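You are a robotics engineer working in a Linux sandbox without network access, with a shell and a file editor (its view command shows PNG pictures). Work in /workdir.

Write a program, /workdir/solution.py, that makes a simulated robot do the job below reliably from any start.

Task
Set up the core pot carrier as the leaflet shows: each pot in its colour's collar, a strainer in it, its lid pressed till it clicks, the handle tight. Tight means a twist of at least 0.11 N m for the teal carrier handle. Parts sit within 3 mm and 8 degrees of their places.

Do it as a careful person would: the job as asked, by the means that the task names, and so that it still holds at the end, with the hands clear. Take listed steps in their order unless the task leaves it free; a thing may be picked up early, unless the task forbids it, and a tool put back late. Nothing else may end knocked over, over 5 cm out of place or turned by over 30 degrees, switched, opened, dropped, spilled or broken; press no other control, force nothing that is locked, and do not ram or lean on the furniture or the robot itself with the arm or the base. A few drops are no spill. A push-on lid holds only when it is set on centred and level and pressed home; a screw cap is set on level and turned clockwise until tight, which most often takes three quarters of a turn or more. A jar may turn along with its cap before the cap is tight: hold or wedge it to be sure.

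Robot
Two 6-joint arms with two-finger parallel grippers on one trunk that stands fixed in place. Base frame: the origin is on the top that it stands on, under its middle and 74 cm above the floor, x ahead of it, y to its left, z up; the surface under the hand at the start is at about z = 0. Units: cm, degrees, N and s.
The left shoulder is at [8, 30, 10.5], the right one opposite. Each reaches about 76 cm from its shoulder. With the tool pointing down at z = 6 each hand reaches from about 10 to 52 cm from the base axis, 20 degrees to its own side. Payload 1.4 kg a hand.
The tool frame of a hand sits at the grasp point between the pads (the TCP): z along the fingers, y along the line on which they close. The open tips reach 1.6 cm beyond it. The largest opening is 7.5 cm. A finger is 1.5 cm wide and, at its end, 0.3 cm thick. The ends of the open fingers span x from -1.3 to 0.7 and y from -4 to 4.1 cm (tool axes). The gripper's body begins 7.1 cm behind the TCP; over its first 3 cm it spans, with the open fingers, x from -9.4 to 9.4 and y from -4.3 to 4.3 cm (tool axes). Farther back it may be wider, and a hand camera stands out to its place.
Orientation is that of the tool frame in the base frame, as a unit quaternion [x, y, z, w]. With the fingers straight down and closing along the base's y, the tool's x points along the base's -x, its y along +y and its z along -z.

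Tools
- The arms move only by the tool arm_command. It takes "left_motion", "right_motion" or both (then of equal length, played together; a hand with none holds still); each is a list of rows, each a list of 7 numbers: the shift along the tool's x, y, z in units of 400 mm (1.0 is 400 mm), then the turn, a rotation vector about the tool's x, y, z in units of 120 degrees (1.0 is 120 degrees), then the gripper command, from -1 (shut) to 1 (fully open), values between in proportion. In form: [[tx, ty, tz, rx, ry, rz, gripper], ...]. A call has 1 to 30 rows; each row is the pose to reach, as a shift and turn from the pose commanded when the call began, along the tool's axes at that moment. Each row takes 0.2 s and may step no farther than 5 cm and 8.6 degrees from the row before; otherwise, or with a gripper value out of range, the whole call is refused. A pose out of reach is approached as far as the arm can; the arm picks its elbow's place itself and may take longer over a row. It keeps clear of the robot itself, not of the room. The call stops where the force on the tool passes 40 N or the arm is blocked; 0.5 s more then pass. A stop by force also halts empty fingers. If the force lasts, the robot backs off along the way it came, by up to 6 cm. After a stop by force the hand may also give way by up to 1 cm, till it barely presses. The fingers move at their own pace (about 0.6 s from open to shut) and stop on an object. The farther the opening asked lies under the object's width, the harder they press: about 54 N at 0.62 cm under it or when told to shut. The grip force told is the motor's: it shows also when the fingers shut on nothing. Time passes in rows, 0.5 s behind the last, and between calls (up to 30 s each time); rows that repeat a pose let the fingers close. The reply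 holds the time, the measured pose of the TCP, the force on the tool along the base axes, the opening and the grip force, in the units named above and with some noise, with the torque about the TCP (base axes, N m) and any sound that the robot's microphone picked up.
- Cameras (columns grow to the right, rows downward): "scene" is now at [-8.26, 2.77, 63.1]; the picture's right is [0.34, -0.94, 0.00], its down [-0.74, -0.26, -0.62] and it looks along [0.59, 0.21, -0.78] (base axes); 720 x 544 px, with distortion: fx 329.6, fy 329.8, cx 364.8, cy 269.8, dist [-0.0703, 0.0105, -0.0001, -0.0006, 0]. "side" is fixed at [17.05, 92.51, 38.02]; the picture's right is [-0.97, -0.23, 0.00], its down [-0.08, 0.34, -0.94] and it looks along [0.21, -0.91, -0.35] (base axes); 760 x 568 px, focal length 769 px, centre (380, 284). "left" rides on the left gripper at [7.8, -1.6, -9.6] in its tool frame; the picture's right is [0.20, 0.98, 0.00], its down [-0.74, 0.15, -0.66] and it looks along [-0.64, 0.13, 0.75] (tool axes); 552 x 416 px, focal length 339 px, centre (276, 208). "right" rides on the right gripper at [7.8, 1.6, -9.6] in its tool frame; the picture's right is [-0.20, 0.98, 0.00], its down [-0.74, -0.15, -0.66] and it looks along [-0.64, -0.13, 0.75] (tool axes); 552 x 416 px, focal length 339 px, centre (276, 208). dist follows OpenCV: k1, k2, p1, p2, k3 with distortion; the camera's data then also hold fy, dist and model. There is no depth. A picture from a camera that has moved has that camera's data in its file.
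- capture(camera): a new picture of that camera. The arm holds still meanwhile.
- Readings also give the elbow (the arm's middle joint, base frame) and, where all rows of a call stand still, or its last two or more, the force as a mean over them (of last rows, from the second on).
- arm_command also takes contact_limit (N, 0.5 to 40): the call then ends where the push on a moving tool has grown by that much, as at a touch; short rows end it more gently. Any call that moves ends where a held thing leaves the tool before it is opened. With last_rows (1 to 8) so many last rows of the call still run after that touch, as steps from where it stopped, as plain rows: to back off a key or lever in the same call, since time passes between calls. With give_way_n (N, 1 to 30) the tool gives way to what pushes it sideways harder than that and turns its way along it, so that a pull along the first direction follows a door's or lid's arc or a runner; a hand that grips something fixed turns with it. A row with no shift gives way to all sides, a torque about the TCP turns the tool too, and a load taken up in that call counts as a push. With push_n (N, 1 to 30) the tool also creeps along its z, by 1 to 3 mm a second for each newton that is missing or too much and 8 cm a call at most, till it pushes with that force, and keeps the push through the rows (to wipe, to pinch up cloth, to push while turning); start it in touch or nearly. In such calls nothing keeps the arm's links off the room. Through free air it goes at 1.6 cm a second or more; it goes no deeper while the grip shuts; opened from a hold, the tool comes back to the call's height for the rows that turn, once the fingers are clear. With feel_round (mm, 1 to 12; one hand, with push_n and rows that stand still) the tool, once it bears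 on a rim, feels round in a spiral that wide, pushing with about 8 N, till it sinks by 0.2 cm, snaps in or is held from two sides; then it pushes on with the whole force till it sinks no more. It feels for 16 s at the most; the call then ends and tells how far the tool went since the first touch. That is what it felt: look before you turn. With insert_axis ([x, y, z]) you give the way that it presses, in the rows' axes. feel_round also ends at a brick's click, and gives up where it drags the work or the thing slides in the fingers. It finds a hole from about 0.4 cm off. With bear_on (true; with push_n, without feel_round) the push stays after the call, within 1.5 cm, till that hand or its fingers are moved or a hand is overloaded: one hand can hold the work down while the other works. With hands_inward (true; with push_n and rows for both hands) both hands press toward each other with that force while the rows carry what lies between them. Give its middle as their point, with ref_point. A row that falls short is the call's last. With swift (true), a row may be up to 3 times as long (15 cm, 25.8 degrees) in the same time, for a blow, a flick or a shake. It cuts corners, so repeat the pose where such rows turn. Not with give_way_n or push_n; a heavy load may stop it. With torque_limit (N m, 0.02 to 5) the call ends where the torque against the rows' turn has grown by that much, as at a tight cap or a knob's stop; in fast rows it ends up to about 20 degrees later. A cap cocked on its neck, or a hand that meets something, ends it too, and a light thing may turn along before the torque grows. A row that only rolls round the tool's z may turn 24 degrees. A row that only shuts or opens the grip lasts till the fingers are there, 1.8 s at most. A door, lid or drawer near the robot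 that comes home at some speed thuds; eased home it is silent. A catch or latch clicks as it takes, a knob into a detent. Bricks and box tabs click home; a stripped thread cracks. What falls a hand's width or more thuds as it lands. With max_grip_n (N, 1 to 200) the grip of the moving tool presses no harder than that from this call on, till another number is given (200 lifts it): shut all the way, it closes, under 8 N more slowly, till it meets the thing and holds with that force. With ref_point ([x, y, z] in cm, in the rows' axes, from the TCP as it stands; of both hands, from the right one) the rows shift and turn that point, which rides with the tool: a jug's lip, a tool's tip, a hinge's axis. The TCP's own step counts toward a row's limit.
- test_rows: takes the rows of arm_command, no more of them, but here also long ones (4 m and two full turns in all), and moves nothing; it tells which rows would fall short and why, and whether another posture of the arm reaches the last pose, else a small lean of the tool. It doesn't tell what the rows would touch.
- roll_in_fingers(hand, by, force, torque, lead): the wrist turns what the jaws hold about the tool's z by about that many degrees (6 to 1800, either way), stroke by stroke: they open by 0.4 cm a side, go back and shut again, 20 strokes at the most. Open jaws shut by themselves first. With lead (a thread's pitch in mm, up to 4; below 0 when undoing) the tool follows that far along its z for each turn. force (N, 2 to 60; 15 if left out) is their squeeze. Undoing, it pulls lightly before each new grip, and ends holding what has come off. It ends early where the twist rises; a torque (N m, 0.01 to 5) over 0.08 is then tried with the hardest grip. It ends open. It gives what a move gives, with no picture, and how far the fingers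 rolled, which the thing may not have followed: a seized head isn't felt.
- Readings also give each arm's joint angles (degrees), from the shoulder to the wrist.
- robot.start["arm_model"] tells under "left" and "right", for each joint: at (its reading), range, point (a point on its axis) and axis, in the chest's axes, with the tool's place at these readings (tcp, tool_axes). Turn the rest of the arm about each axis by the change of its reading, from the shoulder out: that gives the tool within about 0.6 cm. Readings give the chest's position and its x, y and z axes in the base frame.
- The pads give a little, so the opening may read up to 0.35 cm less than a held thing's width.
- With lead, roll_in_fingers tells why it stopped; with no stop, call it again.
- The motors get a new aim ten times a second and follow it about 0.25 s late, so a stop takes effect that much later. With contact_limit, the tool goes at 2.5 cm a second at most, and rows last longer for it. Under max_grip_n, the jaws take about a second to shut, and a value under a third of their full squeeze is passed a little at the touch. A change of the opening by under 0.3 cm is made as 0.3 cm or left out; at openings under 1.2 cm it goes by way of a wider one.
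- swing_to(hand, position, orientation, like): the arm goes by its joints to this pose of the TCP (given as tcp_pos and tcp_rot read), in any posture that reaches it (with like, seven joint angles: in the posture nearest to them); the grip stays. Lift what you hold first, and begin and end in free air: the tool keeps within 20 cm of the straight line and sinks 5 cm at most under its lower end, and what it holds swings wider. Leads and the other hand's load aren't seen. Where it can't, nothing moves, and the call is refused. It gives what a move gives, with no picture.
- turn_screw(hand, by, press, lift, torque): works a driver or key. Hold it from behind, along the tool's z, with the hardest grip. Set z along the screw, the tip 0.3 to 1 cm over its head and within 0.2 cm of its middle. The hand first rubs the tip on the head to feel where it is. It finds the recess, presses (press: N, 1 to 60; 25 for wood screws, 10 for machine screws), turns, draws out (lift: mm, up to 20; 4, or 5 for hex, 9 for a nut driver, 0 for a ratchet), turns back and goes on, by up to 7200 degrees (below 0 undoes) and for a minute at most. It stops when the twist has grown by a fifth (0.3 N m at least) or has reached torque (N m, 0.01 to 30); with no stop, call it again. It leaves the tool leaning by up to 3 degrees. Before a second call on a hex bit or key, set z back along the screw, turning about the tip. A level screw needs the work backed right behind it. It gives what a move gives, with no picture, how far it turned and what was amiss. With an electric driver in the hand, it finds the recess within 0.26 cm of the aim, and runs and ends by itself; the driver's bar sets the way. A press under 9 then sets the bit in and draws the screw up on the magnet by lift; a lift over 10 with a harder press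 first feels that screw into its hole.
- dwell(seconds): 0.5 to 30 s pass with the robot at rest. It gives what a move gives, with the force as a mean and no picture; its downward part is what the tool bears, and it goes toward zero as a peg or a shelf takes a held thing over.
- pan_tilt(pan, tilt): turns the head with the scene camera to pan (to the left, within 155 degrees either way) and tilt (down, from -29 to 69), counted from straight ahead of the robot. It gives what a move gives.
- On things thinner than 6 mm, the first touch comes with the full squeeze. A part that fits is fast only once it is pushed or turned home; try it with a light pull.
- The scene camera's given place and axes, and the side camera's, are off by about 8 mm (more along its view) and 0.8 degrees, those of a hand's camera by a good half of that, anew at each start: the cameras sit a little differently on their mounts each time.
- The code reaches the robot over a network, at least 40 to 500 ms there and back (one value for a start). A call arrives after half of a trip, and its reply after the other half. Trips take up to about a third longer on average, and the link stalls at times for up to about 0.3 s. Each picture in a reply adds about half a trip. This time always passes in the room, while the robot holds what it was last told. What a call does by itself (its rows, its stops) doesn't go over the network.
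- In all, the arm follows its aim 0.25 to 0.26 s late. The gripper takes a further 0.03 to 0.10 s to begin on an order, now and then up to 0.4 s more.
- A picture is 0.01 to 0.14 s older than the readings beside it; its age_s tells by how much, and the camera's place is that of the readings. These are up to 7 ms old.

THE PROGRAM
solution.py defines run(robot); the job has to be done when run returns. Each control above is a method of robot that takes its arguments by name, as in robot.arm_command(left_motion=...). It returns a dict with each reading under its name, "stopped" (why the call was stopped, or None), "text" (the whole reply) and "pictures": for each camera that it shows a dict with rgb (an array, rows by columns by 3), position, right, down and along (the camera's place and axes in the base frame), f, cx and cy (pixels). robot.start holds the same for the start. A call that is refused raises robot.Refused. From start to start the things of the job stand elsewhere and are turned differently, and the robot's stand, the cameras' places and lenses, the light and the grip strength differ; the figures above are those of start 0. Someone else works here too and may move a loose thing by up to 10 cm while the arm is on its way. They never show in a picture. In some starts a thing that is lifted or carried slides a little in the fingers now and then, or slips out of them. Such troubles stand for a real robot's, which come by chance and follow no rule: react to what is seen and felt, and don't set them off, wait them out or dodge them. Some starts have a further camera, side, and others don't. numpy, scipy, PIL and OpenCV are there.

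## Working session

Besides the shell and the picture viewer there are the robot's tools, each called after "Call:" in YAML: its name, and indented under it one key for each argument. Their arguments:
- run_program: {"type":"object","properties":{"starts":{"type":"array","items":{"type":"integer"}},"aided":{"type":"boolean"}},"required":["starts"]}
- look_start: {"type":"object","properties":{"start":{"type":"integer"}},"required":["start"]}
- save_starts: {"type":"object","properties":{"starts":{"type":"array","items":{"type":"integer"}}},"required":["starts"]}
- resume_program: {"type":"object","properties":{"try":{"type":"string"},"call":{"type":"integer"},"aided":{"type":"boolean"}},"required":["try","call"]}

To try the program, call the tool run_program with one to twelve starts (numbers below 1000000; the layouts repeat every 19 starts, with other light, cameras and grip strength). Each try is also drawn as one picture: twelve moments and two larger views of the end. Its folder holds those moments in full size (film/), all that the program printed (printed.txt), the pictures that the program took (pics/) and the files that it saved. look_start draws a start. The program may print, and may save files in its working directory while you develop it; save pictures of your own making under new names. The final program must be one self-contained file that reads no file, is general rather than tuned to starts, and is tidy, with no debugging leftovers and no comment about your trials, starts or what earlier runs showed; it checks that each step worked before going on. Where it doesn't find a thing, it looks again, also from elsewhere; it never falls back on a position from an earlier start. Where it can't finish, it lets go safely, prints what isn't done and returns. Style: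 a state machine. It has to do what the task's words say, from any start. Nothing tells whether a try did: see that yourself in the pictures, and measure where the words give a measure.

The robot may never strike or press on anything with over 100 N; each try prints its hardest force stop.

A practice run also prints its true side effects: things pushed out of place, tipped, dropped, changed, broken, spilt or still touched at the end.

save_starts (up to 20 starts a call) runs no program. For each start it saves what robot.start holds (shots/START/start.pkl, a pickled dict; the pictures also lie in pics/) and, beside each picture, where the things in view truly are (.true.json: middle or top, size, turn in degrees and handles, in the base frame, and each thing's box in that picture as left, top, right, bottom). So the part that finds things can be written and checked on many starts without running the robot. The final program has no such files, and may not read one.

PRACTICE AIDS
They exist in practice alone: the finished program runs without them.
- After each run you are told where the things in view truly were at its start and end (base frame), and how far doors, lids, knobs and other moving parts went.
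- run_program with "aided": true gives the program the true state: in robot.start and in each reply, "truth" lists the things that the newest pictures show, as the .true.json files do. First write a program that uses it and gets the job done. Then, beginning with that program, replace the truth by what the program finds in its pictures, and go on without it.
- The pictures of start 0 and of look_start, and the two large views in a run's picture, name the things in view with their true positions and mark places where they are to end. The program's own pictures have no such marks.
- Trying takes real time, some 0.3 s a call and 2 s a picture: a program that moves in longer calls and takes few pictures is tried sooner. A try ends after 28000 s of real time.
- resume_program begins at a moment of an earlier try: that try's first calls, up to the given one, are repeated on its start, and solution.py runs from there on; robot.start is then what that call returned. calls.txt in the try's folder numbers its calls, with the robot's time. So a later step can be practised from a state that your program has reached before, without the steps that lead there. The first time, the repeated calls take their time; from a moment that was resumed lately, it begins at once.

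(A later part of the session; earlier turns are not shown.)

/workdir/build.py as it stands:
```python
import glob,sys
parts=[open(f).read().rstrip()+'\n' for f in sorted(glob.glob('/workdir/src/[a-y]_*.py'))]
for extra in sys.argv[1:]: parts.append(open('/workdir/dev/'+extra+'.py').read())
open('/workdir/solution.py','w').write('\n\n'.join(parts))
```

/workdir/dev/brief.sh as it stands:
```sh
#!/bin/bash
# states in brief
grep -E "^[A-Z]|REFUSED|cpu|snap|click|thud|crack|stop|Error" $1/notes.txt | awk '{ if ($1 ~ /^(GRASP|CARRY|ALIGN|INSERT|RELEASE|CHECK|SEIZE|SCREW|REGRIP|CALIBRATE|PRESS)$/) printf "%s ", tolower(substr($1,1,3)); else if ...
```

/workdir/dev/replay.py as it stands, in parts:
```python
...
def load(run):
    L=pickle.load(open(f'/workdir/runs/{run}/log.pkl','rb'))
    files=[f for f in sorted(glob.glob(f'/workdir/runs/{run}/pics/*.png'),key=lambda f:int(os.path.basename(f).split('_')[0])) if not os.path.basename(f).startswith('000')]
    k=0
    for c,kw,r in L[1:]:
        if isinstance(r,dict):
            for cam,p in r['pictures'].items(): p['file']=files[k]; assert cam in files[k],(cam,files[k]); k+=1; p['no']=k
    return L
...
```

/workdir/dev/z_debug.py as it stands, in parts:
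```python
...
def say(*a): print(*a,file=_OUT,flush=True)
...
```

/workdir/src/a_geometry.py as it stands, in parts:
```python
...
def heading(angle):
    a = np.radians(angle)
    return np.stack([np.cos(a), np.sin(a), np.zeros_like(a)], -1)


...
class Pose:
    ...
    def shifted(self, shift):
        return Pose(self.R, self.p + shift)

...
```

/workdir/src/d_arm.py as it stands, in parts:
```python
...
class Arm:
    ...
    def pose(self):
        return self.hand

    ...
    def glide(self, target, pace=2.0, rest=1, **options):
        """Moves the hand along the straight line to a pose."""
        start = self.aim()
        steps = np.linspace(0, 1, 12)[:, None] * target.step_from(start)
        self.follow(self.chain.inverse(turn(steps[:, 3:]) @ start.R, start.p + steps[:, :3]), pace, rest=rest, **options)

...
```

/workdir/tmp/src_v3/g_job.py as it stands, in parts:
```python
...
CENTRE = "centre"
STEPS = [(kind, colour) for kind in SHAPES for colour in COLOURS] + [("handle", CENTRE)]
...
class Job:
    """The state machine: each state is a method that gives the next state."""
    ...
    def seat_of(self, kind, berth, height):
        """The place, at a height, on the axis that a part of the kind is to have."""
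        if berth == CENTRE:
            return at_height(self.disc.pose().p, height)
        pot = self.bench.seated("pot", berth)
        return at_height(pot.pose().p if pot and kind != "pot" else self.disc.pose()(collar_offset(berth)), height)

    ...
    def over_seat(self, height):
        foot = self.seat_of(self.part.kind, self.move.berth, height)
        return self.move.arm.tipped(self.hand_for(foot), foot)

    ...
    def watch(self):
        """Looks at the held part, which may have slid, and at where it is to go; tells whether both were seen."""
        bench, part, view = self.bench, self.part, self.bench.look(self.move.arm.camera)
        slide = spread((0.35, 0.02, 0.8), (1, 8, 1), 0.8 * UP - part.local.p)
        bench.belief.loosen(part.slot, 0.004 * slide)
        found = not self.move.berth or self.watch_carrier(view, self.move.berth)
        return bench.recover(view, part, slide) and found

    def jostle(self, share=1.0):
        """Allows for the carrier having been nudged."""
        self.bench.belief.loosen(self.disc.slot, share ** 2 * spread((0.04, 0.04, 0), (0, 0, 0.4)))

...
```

View /workdir/tmp/a.png

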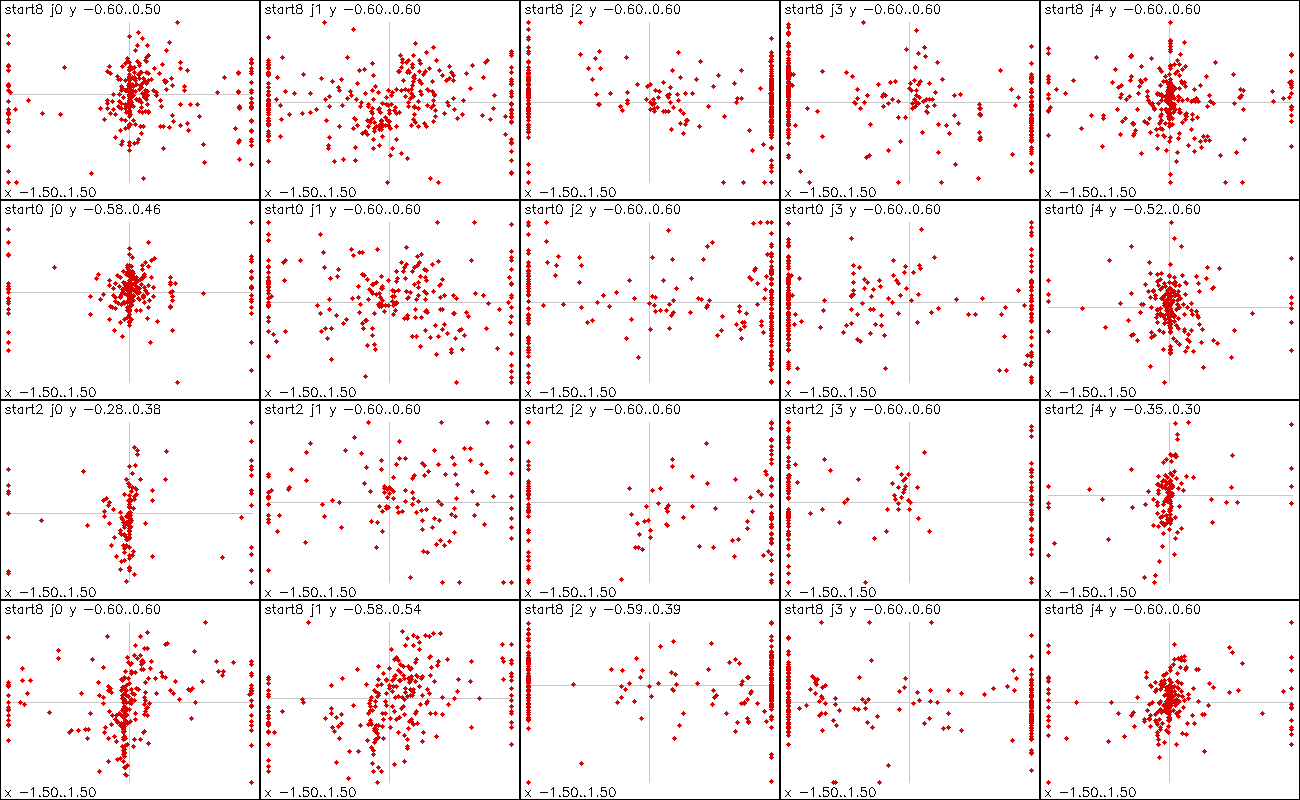

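```bash
cd /workdir/dev && cat > t26.py <<'E'
from lib import *
ims=[]
for run in ('015_start0','015_start2','015_start8','015_start13'):
    M,hist=pickle.load(open(f'/workdir/runs/{run}/meas.pkl','rb'))
    L=open(f'/workdir/runs/{run}/notes.txt').read()
    out={}
    st=pickle.load(open(f'/workdir/runs/{run}/log.pkl','rb'))[0][2]
    # height residual of the free fit against belief, along the sight line
    import re
    for l in L.split('\n'):
        m=re.match(r'\s+ok  (?:\w+ )?(pot|strainer|lid|handle) sup (\S+)/(\d+) chi \d+ step \[([^\]]*)\].* at \[([^\]]*)\]',l)
        if m:
            state='held' if 'miss' in l else 'seated' if 'loc' in l else 'loose'
            out.setdefault((m[1],state),[]).append(float(m[4].split()[2]))
    print(run,' '.join('%s/%s n%d %.2f±%.2f'%(k[0][:3],k[1][:4],len(v),np.median(v),np.std(v)) for k,v in sorted(out.items())))
E
python t26.py; grep "handle sup" ../runs/015_start0/notes.txt | tail -22 | cut -c1-150; grep -A12 "^INSERT.*handle" ../runs/015_start0/notes.txt ../runs/015_start8/notes.txt -h| grep -v "lid sup\|pic " | cut -c1-170
```

```text
015_start0 han/held n5 0.08±0.03 han/loos n8 0.07±0.21 han/seat n15 -0.13±0.05 lid/held n44 -0.03±0.06 lid/loos n12 -0.01±0.06 lid/seat n109 -0.06±0.06 pot/held n28 -0.01±0.08 pot/loos n17 0.06±0.07 pot/seat n43 -0.05±0.06 str/held n32 0.01±0.11 str/loos n17 0.03±0.10 str/seat n8 -0.12±0.11
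015_start2 lid/held n23 -0.04±0.12 lid/loos n25 -0.02±0.15 lid/seat n5 0.00±0.11 pot/held n28 -0.14±0.08 pot/loos n12 -0.07±0.07 pot/seat n46 -0.03±0.04 str/held n28 -0.07±0.09 str/loos n18 -0.12±0.12 str/seat n10 -0.10±0.13
015_start8 han/held n21 -0.21±0.03 han/loos n8 -0.21±0.15 han/seat n18 -0.17±0.08 lid/held n50 -0.08±0.10 lid/loos n17 -0.05±0.10 lid/seat n160 -0.06±0.09 pot/held n30 -0.11±0.05 pot/loos n12 -0.00±0.10 pot/seat n33 -0.08±0.06 str/held n30 -0.15±0.14 str/loos n15 -0.03±0.15 str/seat n6 -0.16±0.09
015_start13 pot/held n24 -0.08±0.09 pot/loos n13 -0.10±0.23 pot/seat n5 -0.05±0.04
      ok  handle sup 0.91/46 chi 0 step [ 0.   -0.01 -0.02] [-0.1  0.  -0. ] at [17.67  4.8   0.71] tilt 0.3 loc [-5.72 -0.01  4.26]
      ok  handle sup 0.96/77 chi 5 step [ 0.16  0.07 -0.04] [-0.1 -1.3  0. ] at [17.76  4.83 -0.  ] tilt 0.0
      ok  handle sup 0.91/112 chi 26 step [ 0.15 -0.76 -0.02] [-0.3  0.3 -0.1] at [17.81  4.44  0.  ] tilt 0.0
      ok  handle sup 0.93/125 chi 7 step [-0.02 -0.15  0.05] [-0.1  0.3 -0. ] at [17.82  4.38  0.  ] tilt 0.0
      ok  handle sup 0.93/87 chi 7 step [ 0.06 -0.1   0.13] [ 0.  -0.3 -0. ] at [35.78 14.06  6.12] tilt 0.2 loc [-0.4  -0.04  7.24] miss [ 0.05 -0.15
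      ok  handle sup 0.98/88 chi 2 step [ 0.01 -0.08  0.07] [-0.6 -0.4 -0. ] at [35.71 14.23  3.37] tilt 0.2 loc [-0.38 -0.05  7.26] miss [-0.02  0.04
      ok  handle sup 0.99/88 chi 2 step [ 0.01 -0.07  0.08] [-0.4 -0.4 -0. ] at [35.71 14.21  2.56] tilt 0.2 loc [-0.38 -0.05  7.26] miss [-0.01  0.09
      ok  handle sup 0.97/87 chi 1 step [ 0.01 -0.05  0.05] [-0.4 -0.4 -0. ] at [35.71 14.12  2.4 ] tilt 0.2 loc [-0.37 -0.06  7.26] miss [-0.01  0.02
      ok  handle sup 0.99/88 chi 5 step [-0.1  -0.08  0.12] [-0.2  0.7  0. ] at [35.77 14.1   1.71] tilt 0.1 loc [-0.3  -0.04  7.22] miss [0.07 0.07]
      ok  centre handle sup 0.92/126 chi 1 step [ 0.02  0.08 -0.03] [-0.2  0.3  0. ] at [35.76 14.11  1.76] tilt 0.4 loc [-0.01 -0.    1.78]
      ok  centre handle sup 0.94/125 chi 1 step [ 0.01  0.05 -0.13] [ 0.1  0.1 -0. ] at [35.77 14.13  1.72] tilt 0.4 loc [-0.01 -0.    1.74]
      ok  centre handle sup 0.92/124 chi 1 step [ 0.03  0.06 -0.15] [ 0.  -0.1  0. ] at [35.75 14.12  1.68] tilt 0.4 loc [-0.02  0.    1.7 ]
      ok  centre handle sup 0.93/124 chi 1 step [ 0.02  0.05 -0.16] [-0.  -0.1  0. ] at [35.77 14.1   1.62] tilt 0.4 loc [-0.02  0.    1.64]
      ok  centre handle sup 0.94/124 chi 1 step [ 0.02  0.05 -0.13] [ 0.  0. -0.] at [35.77 14.11  1.58] tilt 0.4 loc [-0.02  0.    1.6 ]
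      ok  centre handle sup 0.93/124 chi 1 step [ 0.02  0.05 -0.16] [-0.1 -0.   0. ] at [35.78 14.11  1.52] tilt 0.4 loc [-0.02  0.    1.54]
      ok  centre handle sup 0.93/121 chi 1 step [ 0.01  0.04 -0.13] [-0.  0. -0.] at [35.78 14.11  1.47] tilt 0.4 loc [-0.02  0.    1.49]
      ok  centre handle sup 0.95/125 chi 1 step [ 0.02  0.04 -0.12] [ 0. -0.  0.] at [35.78 14.11  1.43] tilt 0.4 loc [-0.03  0.    1.45]
      ok  centre handle sup 0.93/124 chi 1 step [ 0.02  0.03 -0.13] [-0.1 -0.  -0. ] at [35.76 14.13  1.37] tilt 0.4 loc [-0.03  0.    1.4 ]
      ok  centre handle sup 0.87/122 chi 1 step [ 0.01  0.03 -0.11] [-0. -0.  0.] at [35.76 14.13  1.33] tilt 0.4 loc [-0.03  0.    1.35]
      ok  centre handle sup 0.90/126 chi 1 step [ 0.01  0.03 -0.11] [-0. -0. -0.] at [35.77 14.13  1.28] tilt 0.3 loc [-0.03  0.    1.3 ]
      ok  centre handle sup 0.94/101 chi 1 step [-0.01 -0.06 -0.17] [ 0.2 -0.2 -0. ] at [35.67 13.98  1.29] tilt 0.3 loc [-0.03  0.    1.31]
      ok  centre handle sup 0.89/142 chi 1 step [ 0.12 -0.05 -0.19] [-0.1  0.2  0. ] at [35.75 14.05  1.27] tilt 0.3 loc [-0.03  0.    1.29]
INSERT t750 handle
  #530 t752.3 arm l n4 [35.58 13.8   8.88] F [1.  0.3 0.9] Tz -0.03 w 2.47 g 31.1   
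      ok  disc sup 0.91/122 chi 3 step [-0.06 -0.1   0.01] [ 0.   0.  -0.4] at [35.69 14.04 -0.02] tilt 0.0
      ok  handle sup 0.99/88 chi 5 step [-0.1  -0.08  0.12] [-0.2  0.7  0. ] at [35.77 14.1   1.71] tilt 0.1 loc [-0.3  -0.04  7.22] miss [0.07 0.07]
RELEASE t752 handle
SCREW t752 centre handle
--
INSERT t642 handle
  #540 t644.2 arm r n3 [ 22.5  -23.34   9.25] F [-0.2  1.5  5. ] Tz 0.02 w 2.48 g 31.8   
  #541 t647.0 arm r n11 [ 22.5  -23.36   9.25] F [2.7 3.  6.2] Tz -0.03 w 2.48 g 31.9   
  #542 t649.0 arm r n7 [ 22.69 -23.24  13.4 ] F [-1.2 -0.9 -1.4] Tz 0.01 w 2.48 g 32.1   
CARRY t649 handle
  #543 t650.1 arm r n2 [ 22.61 -23.33  13.48] F [ 0.5 -0.4 -0.8] Tz 0.02 w 2.48 g 32.2   
      ok  disc sup 0.78/165 chi 5 step [-0.26 -0.27  0.05] [-0.   0.1  0.4] at [ 22.28 -23.37   0.01] tilt 0.0
--
INSERT t657 handle
  #553 t658.3 arm r n3 [ 22.28 -23.56   9.3 ] F [-0.6  0.8  4. ] Tz 0.06 w 2.48 g 32.3   
  #554 t661.1 arm r n11 [ 22.26 -23.57   9.29] F [1.  2.2 5.2] Tz -0.05 w 2.48 g 31.6   
  #555 t663.1 arm r n7 [ 22.41 -23.52  13.48] F [-1.5 -4.1 -3.7] Tz 0.1 w 2.48 g 31.9   
CARRY t663 handle
  #556 t664.1 arm r n2 [ 22.38 -23.61  13.48] F [-0.3  0.6 -0.2] Tz 0.02 w 2.48 g 32.2   
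      ok  disc sup 0.75/156 chi 4 step [-0.2  -0.31  0.02] [-0.   0.   0.1] at [ 22.08 -23.67   0.01] tilt 0.0
--
INSERT t671 handle
  #566 t672.4 arm r n4 [ 22.23 -23.75   9.45] F [ 1.  -1.   6.9] Tz 0.02 w 2.48 g 31.8   
  #567 t675.2 arm r n11 [ 22.01 -23.71   9.42] F [1.3 1.3 5.8] Tz -0.06 w 2.48 g 32.0   
  #568 t677.2 arm r n7 [ 22.2  -23.67  13.62] F [-1.2 -0.8 -1. ] Tz 0.04 w 2.48 g 31.7   
CARRY t677 handle
  #569 t678.3 arm r n2 [ 22.17 -23.82  13.63] F [-0.3  0.  -1.2] Tz 0.01 w 2.48 g 31.6   
      ok  disc sup 0.82/156 chi 1 step [ 0.01 -0.16  0.04] [-0.  -0.   0.1] at [ 22.06 -23.71   0.01] tilt 0.0
--
INSERT t685 handle
  #579 t686.4 arm r n3 [ 22.17 -23.86   9.5 ] F [-0.1  0.7  4.3] Tz 0.0 w 2.48 g 31.7   
  #580 t689.1 arm r n11 [ 21.97 -23.78   9.41] F [0.4 0.  2.6] Tz 0.0 w 2.48 g 31.7   
      ok  disc sup 0.83/149 chi 1 step [ 0.12  0.07 -0.  ] [ 0.  -0.   0.1] at [ 22.05 -23.65   0.01] tilt 0.0
      ok  handle sup 0.98/91 chi 2 step [ 0.03  0.01 -0.16] [-0.7 -0.5  0. ] at [ 21.99 -23.65   1.88] tilt 0.3 loc [0.09 0.   7.5 ] miss [0.01 0.03]
RELEASE t689 handle
```

```bash
cd /workdir && cat > dev/p6.py <<'E'
STEPS[:]=[('handle',CENTRE)]
_insert=Job.insert
TR=[(0,0)]+[(r,a) for r in (0.1,0.17,0.25,0.35,0.55) for a in (0,90,180,270)]+[(0,0)]
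def _ins_(self):
    part,arm,b=self.part,self.move.arm,self.bench
    if not TR: return self.put_away
    r,a=TR.pop(0); d=r*heading(a)
    arm.glide(self.over_seat(2.45).shifted(d),0.4); self.watch(); m0=part.pose().p-self.seat_of('handle',CENTRE,0); d0=self.disc.pose().p.copy()
    g=self.over_seat(1.55).shifted(d); arm.glide(g,0.4); z=part.pose().p[2]; F=arm.force.copy(); self.jostle(3)
    self.watch(); m=part.pose().p-self.seat_of('handle',CENTRE,0)
    say('TRIAL',r,a,'before',m0,'z %.2f'%z,'after',m,'step',_S['step'][:3],'F',F,'disc moved',(self.disc.pose().p-d0)[:2],'tilt %.1f'%part.tilt,'pic',_S['pic'])
    arm.glide(self.over_seat(3.2).shifted(d),0.6); self.jostle(3); self.watch(); self.move.tries=0
    return self.align
Job.insert=_ins_
_sd=Job.set_down
def _sd2(self):
    r=_sd(self); return r if TR else None
Job.set_down=_sd2
E
python build.py z_debug p6 && python -c "import solution"
```

```text
(no output)
```

Call:
run_program:
  starts: [0,2]
  aided: true

```text
start 0: the program ran to its end; ended at 372 s after 338 calls; force stops 0; side effects: none; picture: runs/018_start0/film.png
truly, at the start (base frame, cm): carrier disc middle [36.9, 13.8, 1.1], turned 153.0 degrees; red core pot middle [37.8, -11.0, 1.9], turned -90.0 degrees; white core strainer middle [44.5, -11.0, 2.2], turned -90.0 degrees; orange core pot middle [37.8, 45.8, 1.9], turned -90.0 degrees; white core strainer middle [44.5, 45.8, 2.2], turned -90.0 degrees; yellow core pot middle [37.8, 32.2, 1.9], turned -90.0 degrees; white core strainer middle [44.5, 32.2, 2.2], turned -90.0 degrees; green core pot middle [37.8, -17.8, 1.9], turned -90.0 degrees; white core strainer middle [44.5, -17.8, 2.2], turned -90.0 degrees; blue core pot middle [37.8, -4.2, 1.9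], turned -90.0 degrees; white core strainer middle [44.5, -4.2, 2.2], turned -90.0 degrees; purple core pot middle [37.8, 39.0, 1.9], turned -90.0 degrees; white core strainer middle [44.5, 39.0, 2.2], turned -90.0 degrees; pale blue pot lid middle [31.1, -11.0, 1.3], turned -90.0 degrees; pale blue pot lid middle [31.1, 45.8, 1.3], turned -90.0 degrees; pale blue pot lid middle [31.1, 32.2, 1.3], turned -90.0 degrees
truly, at the end (base frame, cm): carrier disc middle [36.6, 14.6, 1.1], turned 154.0 degrees; red core pot middle [37.8, -11.0, 1.9], turned -90.0 degrees; white core strainer middle [44.5, -11.0, 2.2], turned -90.0 degrees; orange core pot middle [37.8, 45.8, 1.9], turned -90.0 degrees; white core strainer middle [44.5, 45.8, 2.2], turned -90.0 degrees; yellow core pot middle [37.8, 32.2, 1.9], turned -90.0 degrees; white core strainer middle [44.5, 32.2, 2.2], turned -90.0 degrees; green core pot middle [37.8, -17.8, 1.9], turned -90.0 degrees; white core strainer middle [44.5, -17.8, 2.2], turned -90.0 degrees; blue core pot middle [37.8, -4.2, 1.9], turned -90.0 degrees; white core strainer middle [44.5, -4.2, 2.2], turned -90.0 degrees; purple core pot middle [37.8, 39.0, 1.9], turned -90.0 degrees; white core strainer middle [44.5, 39.0, 2.2], turned -90.0 degrees; pale blue pot lid middle [31.1, -11.0, 1.3], turned -90.0 degrees; pale blue pot lid middle [31.1, 45.8, 1.3], turned -90.0 degrees; pale blue pot lid middle [31.1, 32.2, 1.3], turned -90.0 degrees
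Not done: handle (centre)

start 2: the program ran to its end; ended at 300 s after 361 calls; force stops 0; side effects: none; picture: runs/018_start2/film.png
truly, at the start (base frame, cm): carrier disc middle [33.1, -7.2, 1.1], turned 42.0 degrees; red core pot middle [55.7, -23.5, 1.9], turned -45.0 degrees; white core strainer middle [60.5, -18.7, 2.2], turned -45.0 degrees; orange core pot middle [17.1, 18.4, 1.9], turned -45.0 degrees; white core strainer middle [21.8, 23.2, 2.2], turned -45.0 degrees; yellow core pot middle [26.7, 8.8, 1.9], turned -45.0 degrees; white core strainer middle [31.4, 13.5, 2.2], turned -45.0 degrees; green core pot middle [60.5, -28.3, 1.9], turned -45.0 degrees; white core strainer middle [65.3, -23.5, 2.2], turned -45.0 degrees; blue core pot middle [50.9, -18.7, 1.9], turned -45.0 degrees; white core strainer middle [55.6, -13.9, 2.2], turned -45.0 degrees; purple core pot middle [21.9, 13.6, 1.9], turned -45.0 degrees; white core strainer middle [26.6, 18.3, 2.2], turned -45.0 degrees; pale blue pot lid middle [51.0, -28.2, 1.3], turned -45.0 degrees; pale blue pot lid middle [12.3, 13.7, 1.3], turned -45.0 degrees; pale blue pot lid middle [22.0, 4.1, 1.3], turned -45.0 degrees
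truly, at the end (base frame, cm): carrier disc middle [32.2, -7.5, 1.1], turned 42.0 degrees; red core pot middle [55.7, -23.5, 1.9], turned -45.0 degrees; white core strainer middle [60.5, -18.7, 2.2], turned -45.0 degrees; orange core pot middle [17.1, 18.4, 1.9], turned -45.0 degrees; white core strainer middle [21.8, 23.2, 2.2], turned -45.0 degrees; yellow core pot middle [26.7, 8.8, 1.9], turned -45.0 degrees; white core strainer middle [31.4, 13.5, 2.2], turned -45.0 degrees; green core pot middle [60.5, -28.3, 1.9], turned -45.0 degrees; white core strainer middle [65.3, -23.5, 2.2], turned -45.0 degrees; blue core pot middle [50.9, -18.7, 1.9], turned -45.0 degrees; white core strainer middle [55.6, -13.9, 2.2], turned -45.0 degrees; purple core pot middle [21.9, 13.6, 1.9], turned -45.0 degrees; white core strainer middle [26.6, 18.3, 2.2], turned -45.0 degrees; pale blue pot lid middle [51.0, -28.2, 1.3], turned -45.0 degrees; pale blue pot lid middle [12.3, 13.7, 1.3], turned -45.0 degrees; pale blue pot lid middle [22.0, 4.1, 1.3], turned -45.0 degrees
Not done: handle (centre)
```

```bash
cd /workdir && for s in 0 2; do grep -h TRIAL runs/018_start$s/notes.txt | cut -c7-220; bash dev/brief.sh runs/018_start$s 20 | cut -c1-200; echo; done
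```

```text
0 0 before [-0.06  0.02  2.35] z 1.88 after [0.27 0.23 1.89] step [ 0.3   0.24 -0.07] F [ 2.3 -1.3  4.7] disc moved [-0.02 -0.03] tilt 3.1 pic 20
0.1 0 before [ 0.06 -0.03  2.57] z 1.75 after [0.01 0.07 1.74] step [-0.01 -0.01 -0.1 ] F [-0.1 -0.5  2.3] disc moved [-0.02 -0.01] tilt 0.5 pic 27
0.1 90 before [-0.25  0.07  2.34] z 1.86 after [0.35 0.31 1.81] step [ 0.28  0.29 -0.03] F [ 0.7 -0.2  2.1] disc moved [0.02 0.04] tilt 3.5 pic 34
0.1 180 before [-0.18 -0.03  2.43] z 1.80 after [-0.17 -0.05  1.81] step [ 0.    0.02 -0.02] F [ 1.7 -0.6  2.7] disc moved [ 0.01 -0.05] tilt 0.1 pic 41
0.1 270 before [-0.12 -0.05  2.32] z 1.64 after [0.01 0.11 1.69] step [-0.01 -0.07  0.05] F [0.1 0.  3.1] disc moved [-0.03 -0.08] tilt 0.3 pic 46
0.17 0 before [ 0.12 -0.05  2.41] z 1.77 after [ 0.05 -0.    1.81] step [-0.06  0.03 -0.07] F [0.1 0.4 1.8] disc moved [ 0.07 -0.01] tilt 0.3 pic 52
0.17 90 before [-0.06  0.09  2.41] z 1.85 after [0.01 0.03 1.82] step [-0.01  0.02 -0.15] F [1.6 0.1 3.1] disc moved [-0.02  0.04] tilt 0.5 pic 59
0.17 180 before [-0.38  0.07  2.48] z 1.87 after [-0.37  0.08  1.88] step [ 0.01  0.07 -0.11] F [ 0.8 -0.5  2.7] disc moved [0.03 0.01] tilt 0.1 pic 65
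0.17 270 before [ 0.08 -0.24  2.5 ] z 1.86 after [-0.01 -0.25  1.86] step [ 0.    0.03 -0.03] F [ 1.  -0.4  2.7] disc moved [0.04 0.05] tilt 0.1 pic 72
0.25 0 before [ 0.31 -0.11  2.54] z 1.82 after [ 0.3  -0.04  1.83] step [-0.    0.03 -0.02] F [-0.5 -0.1  2.4] disc moved [ 0.03 -0.02] tilt 0.3 pic 79
0.25 90 before [-0.08  0.17  2.44] z 1.69 after [0.04 0.09 1.69] step [-0.05 -0.05 -0.  ] F [-0.5 -1.1  2.1] disc moved [0.02 0.06] tilt 0.5 pic 84
0.25 180 before [-0.44  0.02  2.4 ] z 1.82 after [-0.39  0.03  1.83] step [-0.    0.01  0.  ] F [1.  0.6 2.2] disc moved [ 0.01 -0.03] tilt 0.1 pic 90
0.25 270 before [ 0.07 -0.14  2.48] z 1.77 after [-0.01 -0.3   1.81] step [ 0.    0.03 -0.05] F [1.  0.2 2.4] disc moved [ 0.01 -0.01] tilt 0.2 pic 96
0.35 0 before [ 0.45 -0.03  2.39] z 1.79 after [0.28 0.06 1.82] step [-0.    0.01 -0.03] F [ 1.  -0.9  3.5] disc moved [-0.01 -0.03] tilt 0.1 pic 101
0.35 90 before [-0.11  0.21  2.45] z 1.80 after [-0.12  0.35  1.82] step [ 0.01  0.01 -0.03] F [-1.   0.3  0.5] disc moved [ 0. -0.] tilt 0.2 pic 108
0.35 180 before [-0.35 -0.03  2.32] z 1.82 after [-0.37 -0.03  1.84] step [ 0.01  0.03 -0.04] F [ 0.9 -0.3  3.6] disc moved [0.01 0.03] tilt 0.1 pic 114
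0.35 270 before [-0.02 -0.42  2.49] z 1.81 after [-0.06 -0.33  1.82] step [ 0.01  0.02 -0.03] F [ 0.3 -0.2  1.8] disc moved [0.05 0.05] tilt 0.2 pic 121
0.55 0 before [ 0.47 -0.1   2.37] z 1.83 after [ 0.42 -0.04  1.83] step [ 0.    0.02 -0.04] F [1.6 0.  2.8] disc moved [ 0.03 -0.03] tilt 0.0 pic 128
0.55 90 before [0.02 0.52 2.41] z 1.83 after [-0.01  0.55  1.82] step [ 0.    0.02 -0.02] F [ 1.2 -0.3  2.1] disc moved [-0.01 -0.  ] tilt 0.2 pic 135
0.55 180 before [-0.64  0.03  2.39] z 1.82 after [-0.53  0.    1.82] step [ 0.01  0.02 -0.02] F [1.  0.  2.1] disc moved [0.02 0.03] tilt 0.1 pic 140
0.55 270 before [ 0.02 -0.47  2.52] z 1.80 after [-0.15 -0.49  1.83] step [0.   0.01 0.01] F [ 2.  -0.1  4. ] disc moved [ 0.02 -0.04] tilt 0.1 pic 146
0 0 before [ 0.07 -0.    2.48] z 1.73 after [0.03 0.09 1.71] step [-0.05 -0.09  0.01] F [-0.4  1.1  1.5] disc moved [-0.02 -0.07] tilt 0.3 pic 153
SURVEY t0 None |    cpu 3.2 | cal cal cal cal cal cal EXAMINE t46 handle | 
t55 handle right -> [14.2  1.2  0. ] cost 3.9 | gra SET_DOWN t64 handle | 
t77 handle left -> centre cost 1.7 | gra car ali TRIAL 0 0 before [-0 | ali TRIAL 0.1 0 before [ | ali TRIAL 0.1 90 before  | ali TRIAL 0.1 180 before | ali TRIAL 0.1 270 before | ali TRIAL 0.17 0 bef

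0 0 before [-0.12 -0.16  2.45] z 2.09 after [-0.2  -0.23  2.08] step [-0.06  0.12 -0.18] F [2.5 2.7 5.7] disc moved [ 0.03 -0.01] tilt 0.0 pic 22
0.1 0 before [-0.11 -0.18  2.43] z 2.06 after [-0.16 -0.2   2.04] step [-0.06  0.09 -0.14] F [0.9 1.5 4.3] disc moved [0.04 0.02] tilt 0.0 pic 29
0.1 90 before [-0.15 -0.01  2.51] z 1.97 after [0.04 0.01 1.91] step [-0.1   0.06 -0.18] F [1.1 2.  5. ] disc moved [-0.03 -0.09] tilt 0.5 pic 36
0.1 180 before [-0.12 -0.19  2.33] z 1.97 after [-0.2  -0.26  1.97] step [-0.03  0.03 -0.05] F [1.6 2.  4.7] disc moved [-0.02  0.05] tilt 0.4 pic 43
0.1 270 before [-0.11 -0.2   2.51] z 1.97 after [-0.2  -0.33  1.96] step [-0.02  0.03 -0.04] F [1.6 1.5 3.7] disc moved [ 0.03 -0.01] tilt 0.3 pic 50
0.17 0 before [-0.   -0.03  2.46] z 1.96 after [-0.13 -0.26  1.94] step [-0.02  0.03 -0.03] F [1.4 2.  8.2] disc moved [ 0.05 -0.02] tilt 0.1 pic 56
0.17 90 before [-0.15  0.03  2.36] z 1.96 after [-0.23 -0.1   1.98] step [-0.02  0.03 -0.04] F [0.6 0.  2.6] disc moved [0.04 0.01] tilt 0.3 pic 63
0.17 180 before [-0.22 -0.21  2.42] z 1.96 after [-0.36 -0.35  1.95] step [-0.02  0.03 -0.02] F [1.3 0.8 3.2] disc moved [0.   0.04] tilt 0.2 pic 70
0.17 270 before [-0.08 -0.28  2.4 ] z 1.96 after [-0.17 -0.37  1.96] step [-0.02  0.02 -0.03] F [1.8 2.1 6.1] disc moved [-0.03  0.08] tilt 0.3 pic 77
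0.25 0 before [-0.03 -0.16  2.47] z 1.96 after [-0.03 -0.19  1.92] step [-0.01  0.02 -0.02] F [-0.1  1.8  4.5] disc moved [0.04 0.01] tilt 0.2 pic 84
0.25 90 before [-0.08  0.28  2.53] z 1.84 after [-0.01  0.05  1.81] step [-0.03  0.01 -0.05] F [0.7 1.1 2.5] disc moved [0.01 0.  ] tilt 0.3 pic 91
0.25 180 before [-0.22 -0.02  2.45] z 1.91 after [-0.38 -0.22  1.92] step [-0.    0.    0.01] F [0.6 0.  2.4] disc moved [0.01 0.02] tilt 0.4 pic 98
0.25 270 before [-0.2  -0.43  2.33] z 1.90 after [-0.36 -0.58  1.91] step [ 0.   -0.    0.03] F [0.6 2.1 3.9] disc moved [0.02 0.01] tilt 0.4 pic 105
0.35 0 before [ 0.12 -0.26  2.33] z 1.89 after [ 0.09 -0.27  1.89] step [-0.01  0.01  0.01] F [1.6 1.2 5.1] disc moved [ 0.02 -0.  ] tilt 0.3 pic 111
0.35 90 before [-0.01  0.24  2.45] z 1.80 after [-0.04  0.02  1.79] step [ 0.01  0.04 -0.02] F [1.4 0.9 3.3] disc moved [-0.03  0.04] tilt 0.4 pic 118
0.35 180 before [-0.34 -0.18  2.34] z 1.94 after [-0.56 -0.17  1.93] step [-0.01  0.03 -0.02] F [1.3 1.1 3.2] disc moved [0.02 0.02] tilt 0.4 pic 125
0.35 270 before [-0.28 -0.62  2.32] z 1.92 after [-0.34 -0.69  1.9 ] step [-0.01  0.02 -0.02] F [-0.8  2.2  9.4] disc moved [0.08 0.  ] tilt 0.5 pic 131
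0.55 0 before [ 0.37 -0.27  2.35] z 1.89 after [ 0.31 -0.33  1.91] step [-0.01  0.01  0.  ] F [1.  1.5 4.5] disc moved [-0.02  0.06] tilt 0.4 pic 138
0.55 90 before [-0.13  0.33  2.5 ] z 1.91 after [-0.28  0.31  1.91] step [ 0.   -0.01  0.02] F [ 0.4 -0.3  3.5] disc moved [0.01 0.03] tilt 0.1 pic 145
0.55 180 before [-0.61 -0.33  2.37] z 1.90 after [-0.73 -0.33  1.89] step [-0.    0.    0.02] F [-0.9 -0.3  3. ] disc moved [0.01 0.04] tilt 0.4 pic 151
0.55 270 before [-0.16 -0.7   2.34] z 1.89 after [-0.24 -0.74  1.87] step [-0.    0.01  0.02] F [-0.5 -0.2  3.8] disc moved [-0.   -0.01] tilt 0.2 pic 158
0 0 before [-0.09 -0.12  2.41] z 1.90 after [-0.26 -0.31  1.91] step [ 0.   -0.    0.02] F [2.1 1.6 5.4] disc moved [0.05 0.02] tilt 0.3 pic 165
SURVEY t0 None | cal cal cal cal cal cal EXAMINE t38 handle | 
t42 handle right -> [ 29.  -27.2   0. ] cost 2.9 | gra SET_DOWN t50 handle | 
t64 handle right -> centre cost 1.8 | gra car ali TRIAL 0 0 before [-0 | ali TRIAL 0.1 0 before [ | ali TRIAL 0.1 90 before  | ali TRIAL 0.1 180 before | ali TRIAL 0.1 270 before | ali TRIAL 0.17 0 be
```

```bash
cd /workdir && wc -l src/*.py && cat src/a_geometry.py src/c_belief.py
```

```text
   183 src/a_geometry.py
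   432 src/b_vision.py
    72 src/c_belief.py
   231 src/d_arm.py
   368 src/e_bench.py
   285 src/f_plan.py
   516 src/g_job.py
  2087 total
import cv2
import numpy as np
from scipy.linalg import block_diag
from scipy.spatial.transform import Rotation

# Lengths are in cm and angles in degrees, except where a name or comment says otherwise.
UP = np.array([0.0, 0.0, 1.0])
COLOURS = ("red", "orange", "yellow", "green", "blue", "purple")  # clockwise round the disc
HUES = dict(red=0, orange=25, yellow=49, green=137, blue=218, purple=267, teal=184)

DISC_RADIUS, DISC_TOP, COLLAR_CIRCLE = 8.11, 1.3, 5.6
COLLAR_OUTER, COLLAR_INNER, COLLAR_TOP = 2.03, 1.69, 2.2
STUD_TOP, TRAY_TOP = 2.1, 0.37
SHAPES = dict(pot=(1.615, 2.97, 1.4), strainer=(1.295, 3.45, 1.06), lid=(1.905, 1.74, 1.66))  # radius, height, bore
HANDLE = ((1.19, 0.0, 1.18), (0.65, 1.18, 5.7), (1.12, 5.7, 5.88), (1.32, 5.88, 7.03), (1.12, 7.03, 7.2))  # radius, from, to
SEAT = dict(pot=DISC_TOP, strainer=1.78, lid=3.72, handle=DISC_TOP)  # height of a part's foot on the carrier
POT_RIM = SEAT["pot"] + SHAPES["pot"][1]


def unit(v):
    v = np.asarray(v, float)
    return v / np.maximum(np.linalg.norm(v, axis=-1, keepdims=True), 1e-12)


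def wrap(angle):
    return (np.asarray(angle) + 180.0) % 360.0 - 180.0


def bearing(v):
    v = np.asarray(v)
    return np.degrees(np.arctan2(v[..., 1], v[..., 0]))


def heading(angle):
    a = np.radians(angle)
    return np.stack([np.cos(a), np.sin(a), np.zeros_like(a)], -1)


def span(a, b):
    """Horizontal distance."""
    return np.linalg.norm(np.asarray(a)[..., :2] - np.asarray(b)[..., :2], axis=-1)


def at_height(p, z):
    return np.array([p[0], p[1], z], float)


def angle_between(a, b):
    return float(np.degrees(np.arccos(np.clip(unit(a) @ unit(b), -1, 1))))


def ramp(x, low, high):
    return np.clip((x - low) / (high - low), 0.0, 1.0)


def about(axis, angle):
    """Rotation matrices about the base axis 0, 1 or 2."""
    a = np.radians(angle)
    i, j = (axis + 1) % 3, (axis + 2) % 3
    m = np.zeros(np.shape(a) + (3, 3))
    m[..., axis, axis] = 1
    m[..., i, i] = m[..., j, j] = np.cos(a)
    m[..., j, i] = np.sin(a)
    m[..., i, j] = -np.sin(a)
    return m


def skew(v):
    return np.cross(np.eye(3), v)


def turn(rotvec):
    return Rotation.from_rotvec(rotvec).as_matrix()


def rotvec(matrix):
    return Rotation.from_matrix(matrix).as_rotvec()


def turn_onto(a, b):
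    """The smallest rotation that takes direction a to direction b."""
    axis = np.cross(unit(a), unit(b))
    if np.linalg.norm(axis) < 1e-9:
        axis = np.cross(a, [0.6, 0.8, 0.1])
    return turn(unit(axis) * np.radians(angle_between(a, b)))


def pointing(yaw, lean):
    """Tool axes with a level closing line: fingers down, their tips swung by lean toward yaw."""
    return about(2, yaw) @ about(1, 180.0 - np.asarray(lean, float))


class Pose:
    """Axes (as columns) and origin of a frame."""

    def __init__(self, axes, origin):
        self.R, self.p = np.array(axes, float), np.array(origin, float)

    def __matmul__(self, other):
        return Pose(self.R @ other.R, self.R @ other.p + self.p)

    def __call__(self, points):
        return np.asarray(points) @ self.R.T + self.p

    def inverse(self):
        return Pose(self.R.T, -self.R.T @ self.p)

    def shifted(self, shift):
        return Pose(self.R, self.p + shift)

    def moved(self, step):
        """Shifted by step[:3] and turned about its origin by the rotation vector step[3:] (radians)."""
        return Pose(turn(step[3:]) @ self.R, self.p + step[:3])

    def step_from(self, other):
        return np.r_[self.p - other.p, rotvec(self.R @ other.R.T)]

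    @property
    def axis(self):
        return self.R[:, 2]


def upright(point, yaw=0.0):
    return Pose(about(2, yaw), point)


def bends(angles):
    """Turns the slopes of an arm's links into the angles between them."""
    return np.concatenate([angles[..., :2], np.diff(angles[..., 1:4]), angles[..., 4:]], -1)


def unbend(angles):
    return np.concatenate([angles[..., :1], np.cumsum(angles[..., 1:4], -1), angles[..., 4:]], -1)


class Chain:
    """An arm's links. Its angles are: bearing of the arm's plane; slopes of upper arm, forearm and
    wrist link from the vertical; side lean and roll of the tool."""

    def __init__(self, model, chest):
        point, at = np.array(model["point"]) + chest, model["at"]
        axis, tool = np.array(model["axis"]), np.array(model["tool_axes"]).T
        wrist = point[5] + axis[5] * ((point[6] - point[5]) @ axis[5])
        self.base, self.footing = at_height(point[0], 0.0), np.eye(3)
        self.shoulder = (span(point[1], point[0]), point[1][2])
        self.links = np.linalg.norm([point[3] - point[1], point[4] - point[3], wrist - point[4]], axis=1)
        self.reach = tool.T @ (np.array(model["tcp"]) + chest - wrist)
        self.crook = at[1] + at[3] - angle_between(point[4] - point[3], UP)
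        limits = np.array(model["range"])
        self.limits = np.array([np.sort(limits[0] * axis[0][2]), limits[1],
                                (self.crook + 14, limits[3][1]), limits[4], limits[5] - 90, limits[6]])

    def joints(self, angles):
        """Places of shoulder, elbow, forearm's end and wrist."""
        out, up = heading(angles[..., 0]) @ self.footing.T, self.footing[:, 2]
        points = [self.base + out * self.shoulder[0] + up * self.shoulder[1]]
        for k, length in enumerate(self.links):
            slope = np.radians(angles[..., k + 1, None])
            points.append(points[-1] + length * (out * np.sin(slope) + up * np.cos(slope)))
        return points

    def forward(self, angles):
        R = self.footing @ about(2, angles[..., 0]) @ about(1, angles[..., 3]) @ about(0, angles[..., 4]) @ about(2, angles[..., 5])
        return R, self.joints(angles)[3] + R @ self.reach

    def inverse(self, R, p):
        wrist = (p - R @ self.reach - self.base) @ self.footing
        swing = bearing(wrist)
        M = about(2, -swing) @ self.footing.T @ R
        slope = np.arctan2(M[..., 0, 2], M[..., 2, 2]) % (2 * np.pi)
        out = np.hypot(wrist[..., 0], wrist[..., 1]) - self.shoulder[0] - self.links[2] * np.sin(slope)
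        up = wrist[..., 2] - self.shoulder[1] - self.links[2] * np.cos(slope)
        far, (l1, l2) = np.hypot(out, up), self.links[:2]
        line = np.arctan2(out, up)
        upper = line - np.arccos(np.clip((far ** 2 + l1 ** 2 - l2 ** 2) / (2 * far * l1), -1, 1))
        fore = line + np.arccos(np.clip((far ** 2 + l2 ** 2 - l1 ** 2) / (2 * far * l2), -1, 1))
        side, roll = -np.arcsin(np.clip(M[..., 1, 2], -1, 1)), np.arctan2(M[..., 1, 0], M[..., 1, 1])
        return np.stack([swing, *np.degrees([upper, fore, slope, side, roll])], -1)

    def margin(self, angles):
        """How far the nearest joint is from its end."""
        q = bends(angles) + (0, 0, self.crook, -self.crook, 0, 0)
        return np.minimum(q - self.limits[:, 0], self.limits[:, 1] - q).min(-1)
# ---------------------------------------------------------------------------------------------- believing

class Frame:
    """Something with an uncertain pose in the frame of its parent, or of the base if it has none."""

    def __init__(self, belief, parent, local, doubt):
        self.parent, self.local = parent, local
        belief.enrol(self, doubt)

    def pose(self):
        return self.parent.pose() @ self.local if self.parent else self.local

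    def slopes(self, pivot):
        """How a frame at pivot that it carries moves with its errors."""
        R = self.parent.pose().R if self.parent else np.eye(3)
        return np.block([[R, -skew(pivot - self.pose().p) @ R], [np.zeros((3, 3)), R]])

    def nudge(self, step):
        self.local = self.local.moved(step)


class Belief:
    """One Kalman filter over the errors of the arms, the cameras and the things."""

    def __init__(self):
        self.members, self.P = [], np.zeros((0, 0))

    def enrol(self, member, doubt):
        member.slot = np.arange(len(self.P), len(self.P) + len(doubt))
        self.members.append(member)
        self.P = block_diag(self.P, doubt)

    def loosen(self, slot, doubt, kept=1.0):
        """Scales the errors in slot by kept and adds fresh doubt to them."""
        kept = np.broadcast_to(kept, len(slot))
        self.P[slot] *= kept[:, None]
        self.P[:, slot] *= kept
        self.P[np.ix_(slot, slot)] += doubt

    def slopes(self, frame, other):
        """How the frame moves against the other with each error."""
        pivot, J = frame.pose().p, np.zeros((6, len(self.P)))
        for link, sign in ((frame, 1), (other, -1)):
            while link:
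                J[:, link.slot] += sign * link.slopes(pivot)
                link = link.parent
        return J

    def doubt(self, frame, other):
        J = self.slopes(frame, other)
        return J @ self.P @ J.T

    def attach(self, frame, parent):
        """Lets the frame ride with another parent from now on."""
        into = parent.pose().inverse() if parent else upright(np.zeros(3))
        J = block_diag(into.R, into.R) @ self.slopes(frame, parent)
        rows = J @ self.P
        self.P[frame.slot], self.P[:, frame.slot] = rows, rows.T
        self.P[np.ix_(frame.slot, frame.slot)] = rows @ J.T
        frame.parent, frame.local = parent, into @ frame.pose()

    def absorb(self, frame, camera, fit, noise):
        """Takes in a fit that was made with the frame's pose as its prior, and with doubt plus noise."""
        J = self.slopes(frame, camera)
        cross = self.P @ J.T
        doubt = J @ cross + noise
        pull = (fit.information + np.linalg.inv(doubt)) @ fit.pose.step_from(frame.pose())
        gain = cross @ np.linalg.inv(np.eye(6) + fit.information @ doubt)
        self.P -= gain @ fit.information @ cross.T
        self.P = (self.P + self.P.T) / 2
        for member in self.members:
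            member.nudge(gain[member.slot] @ pull)
```

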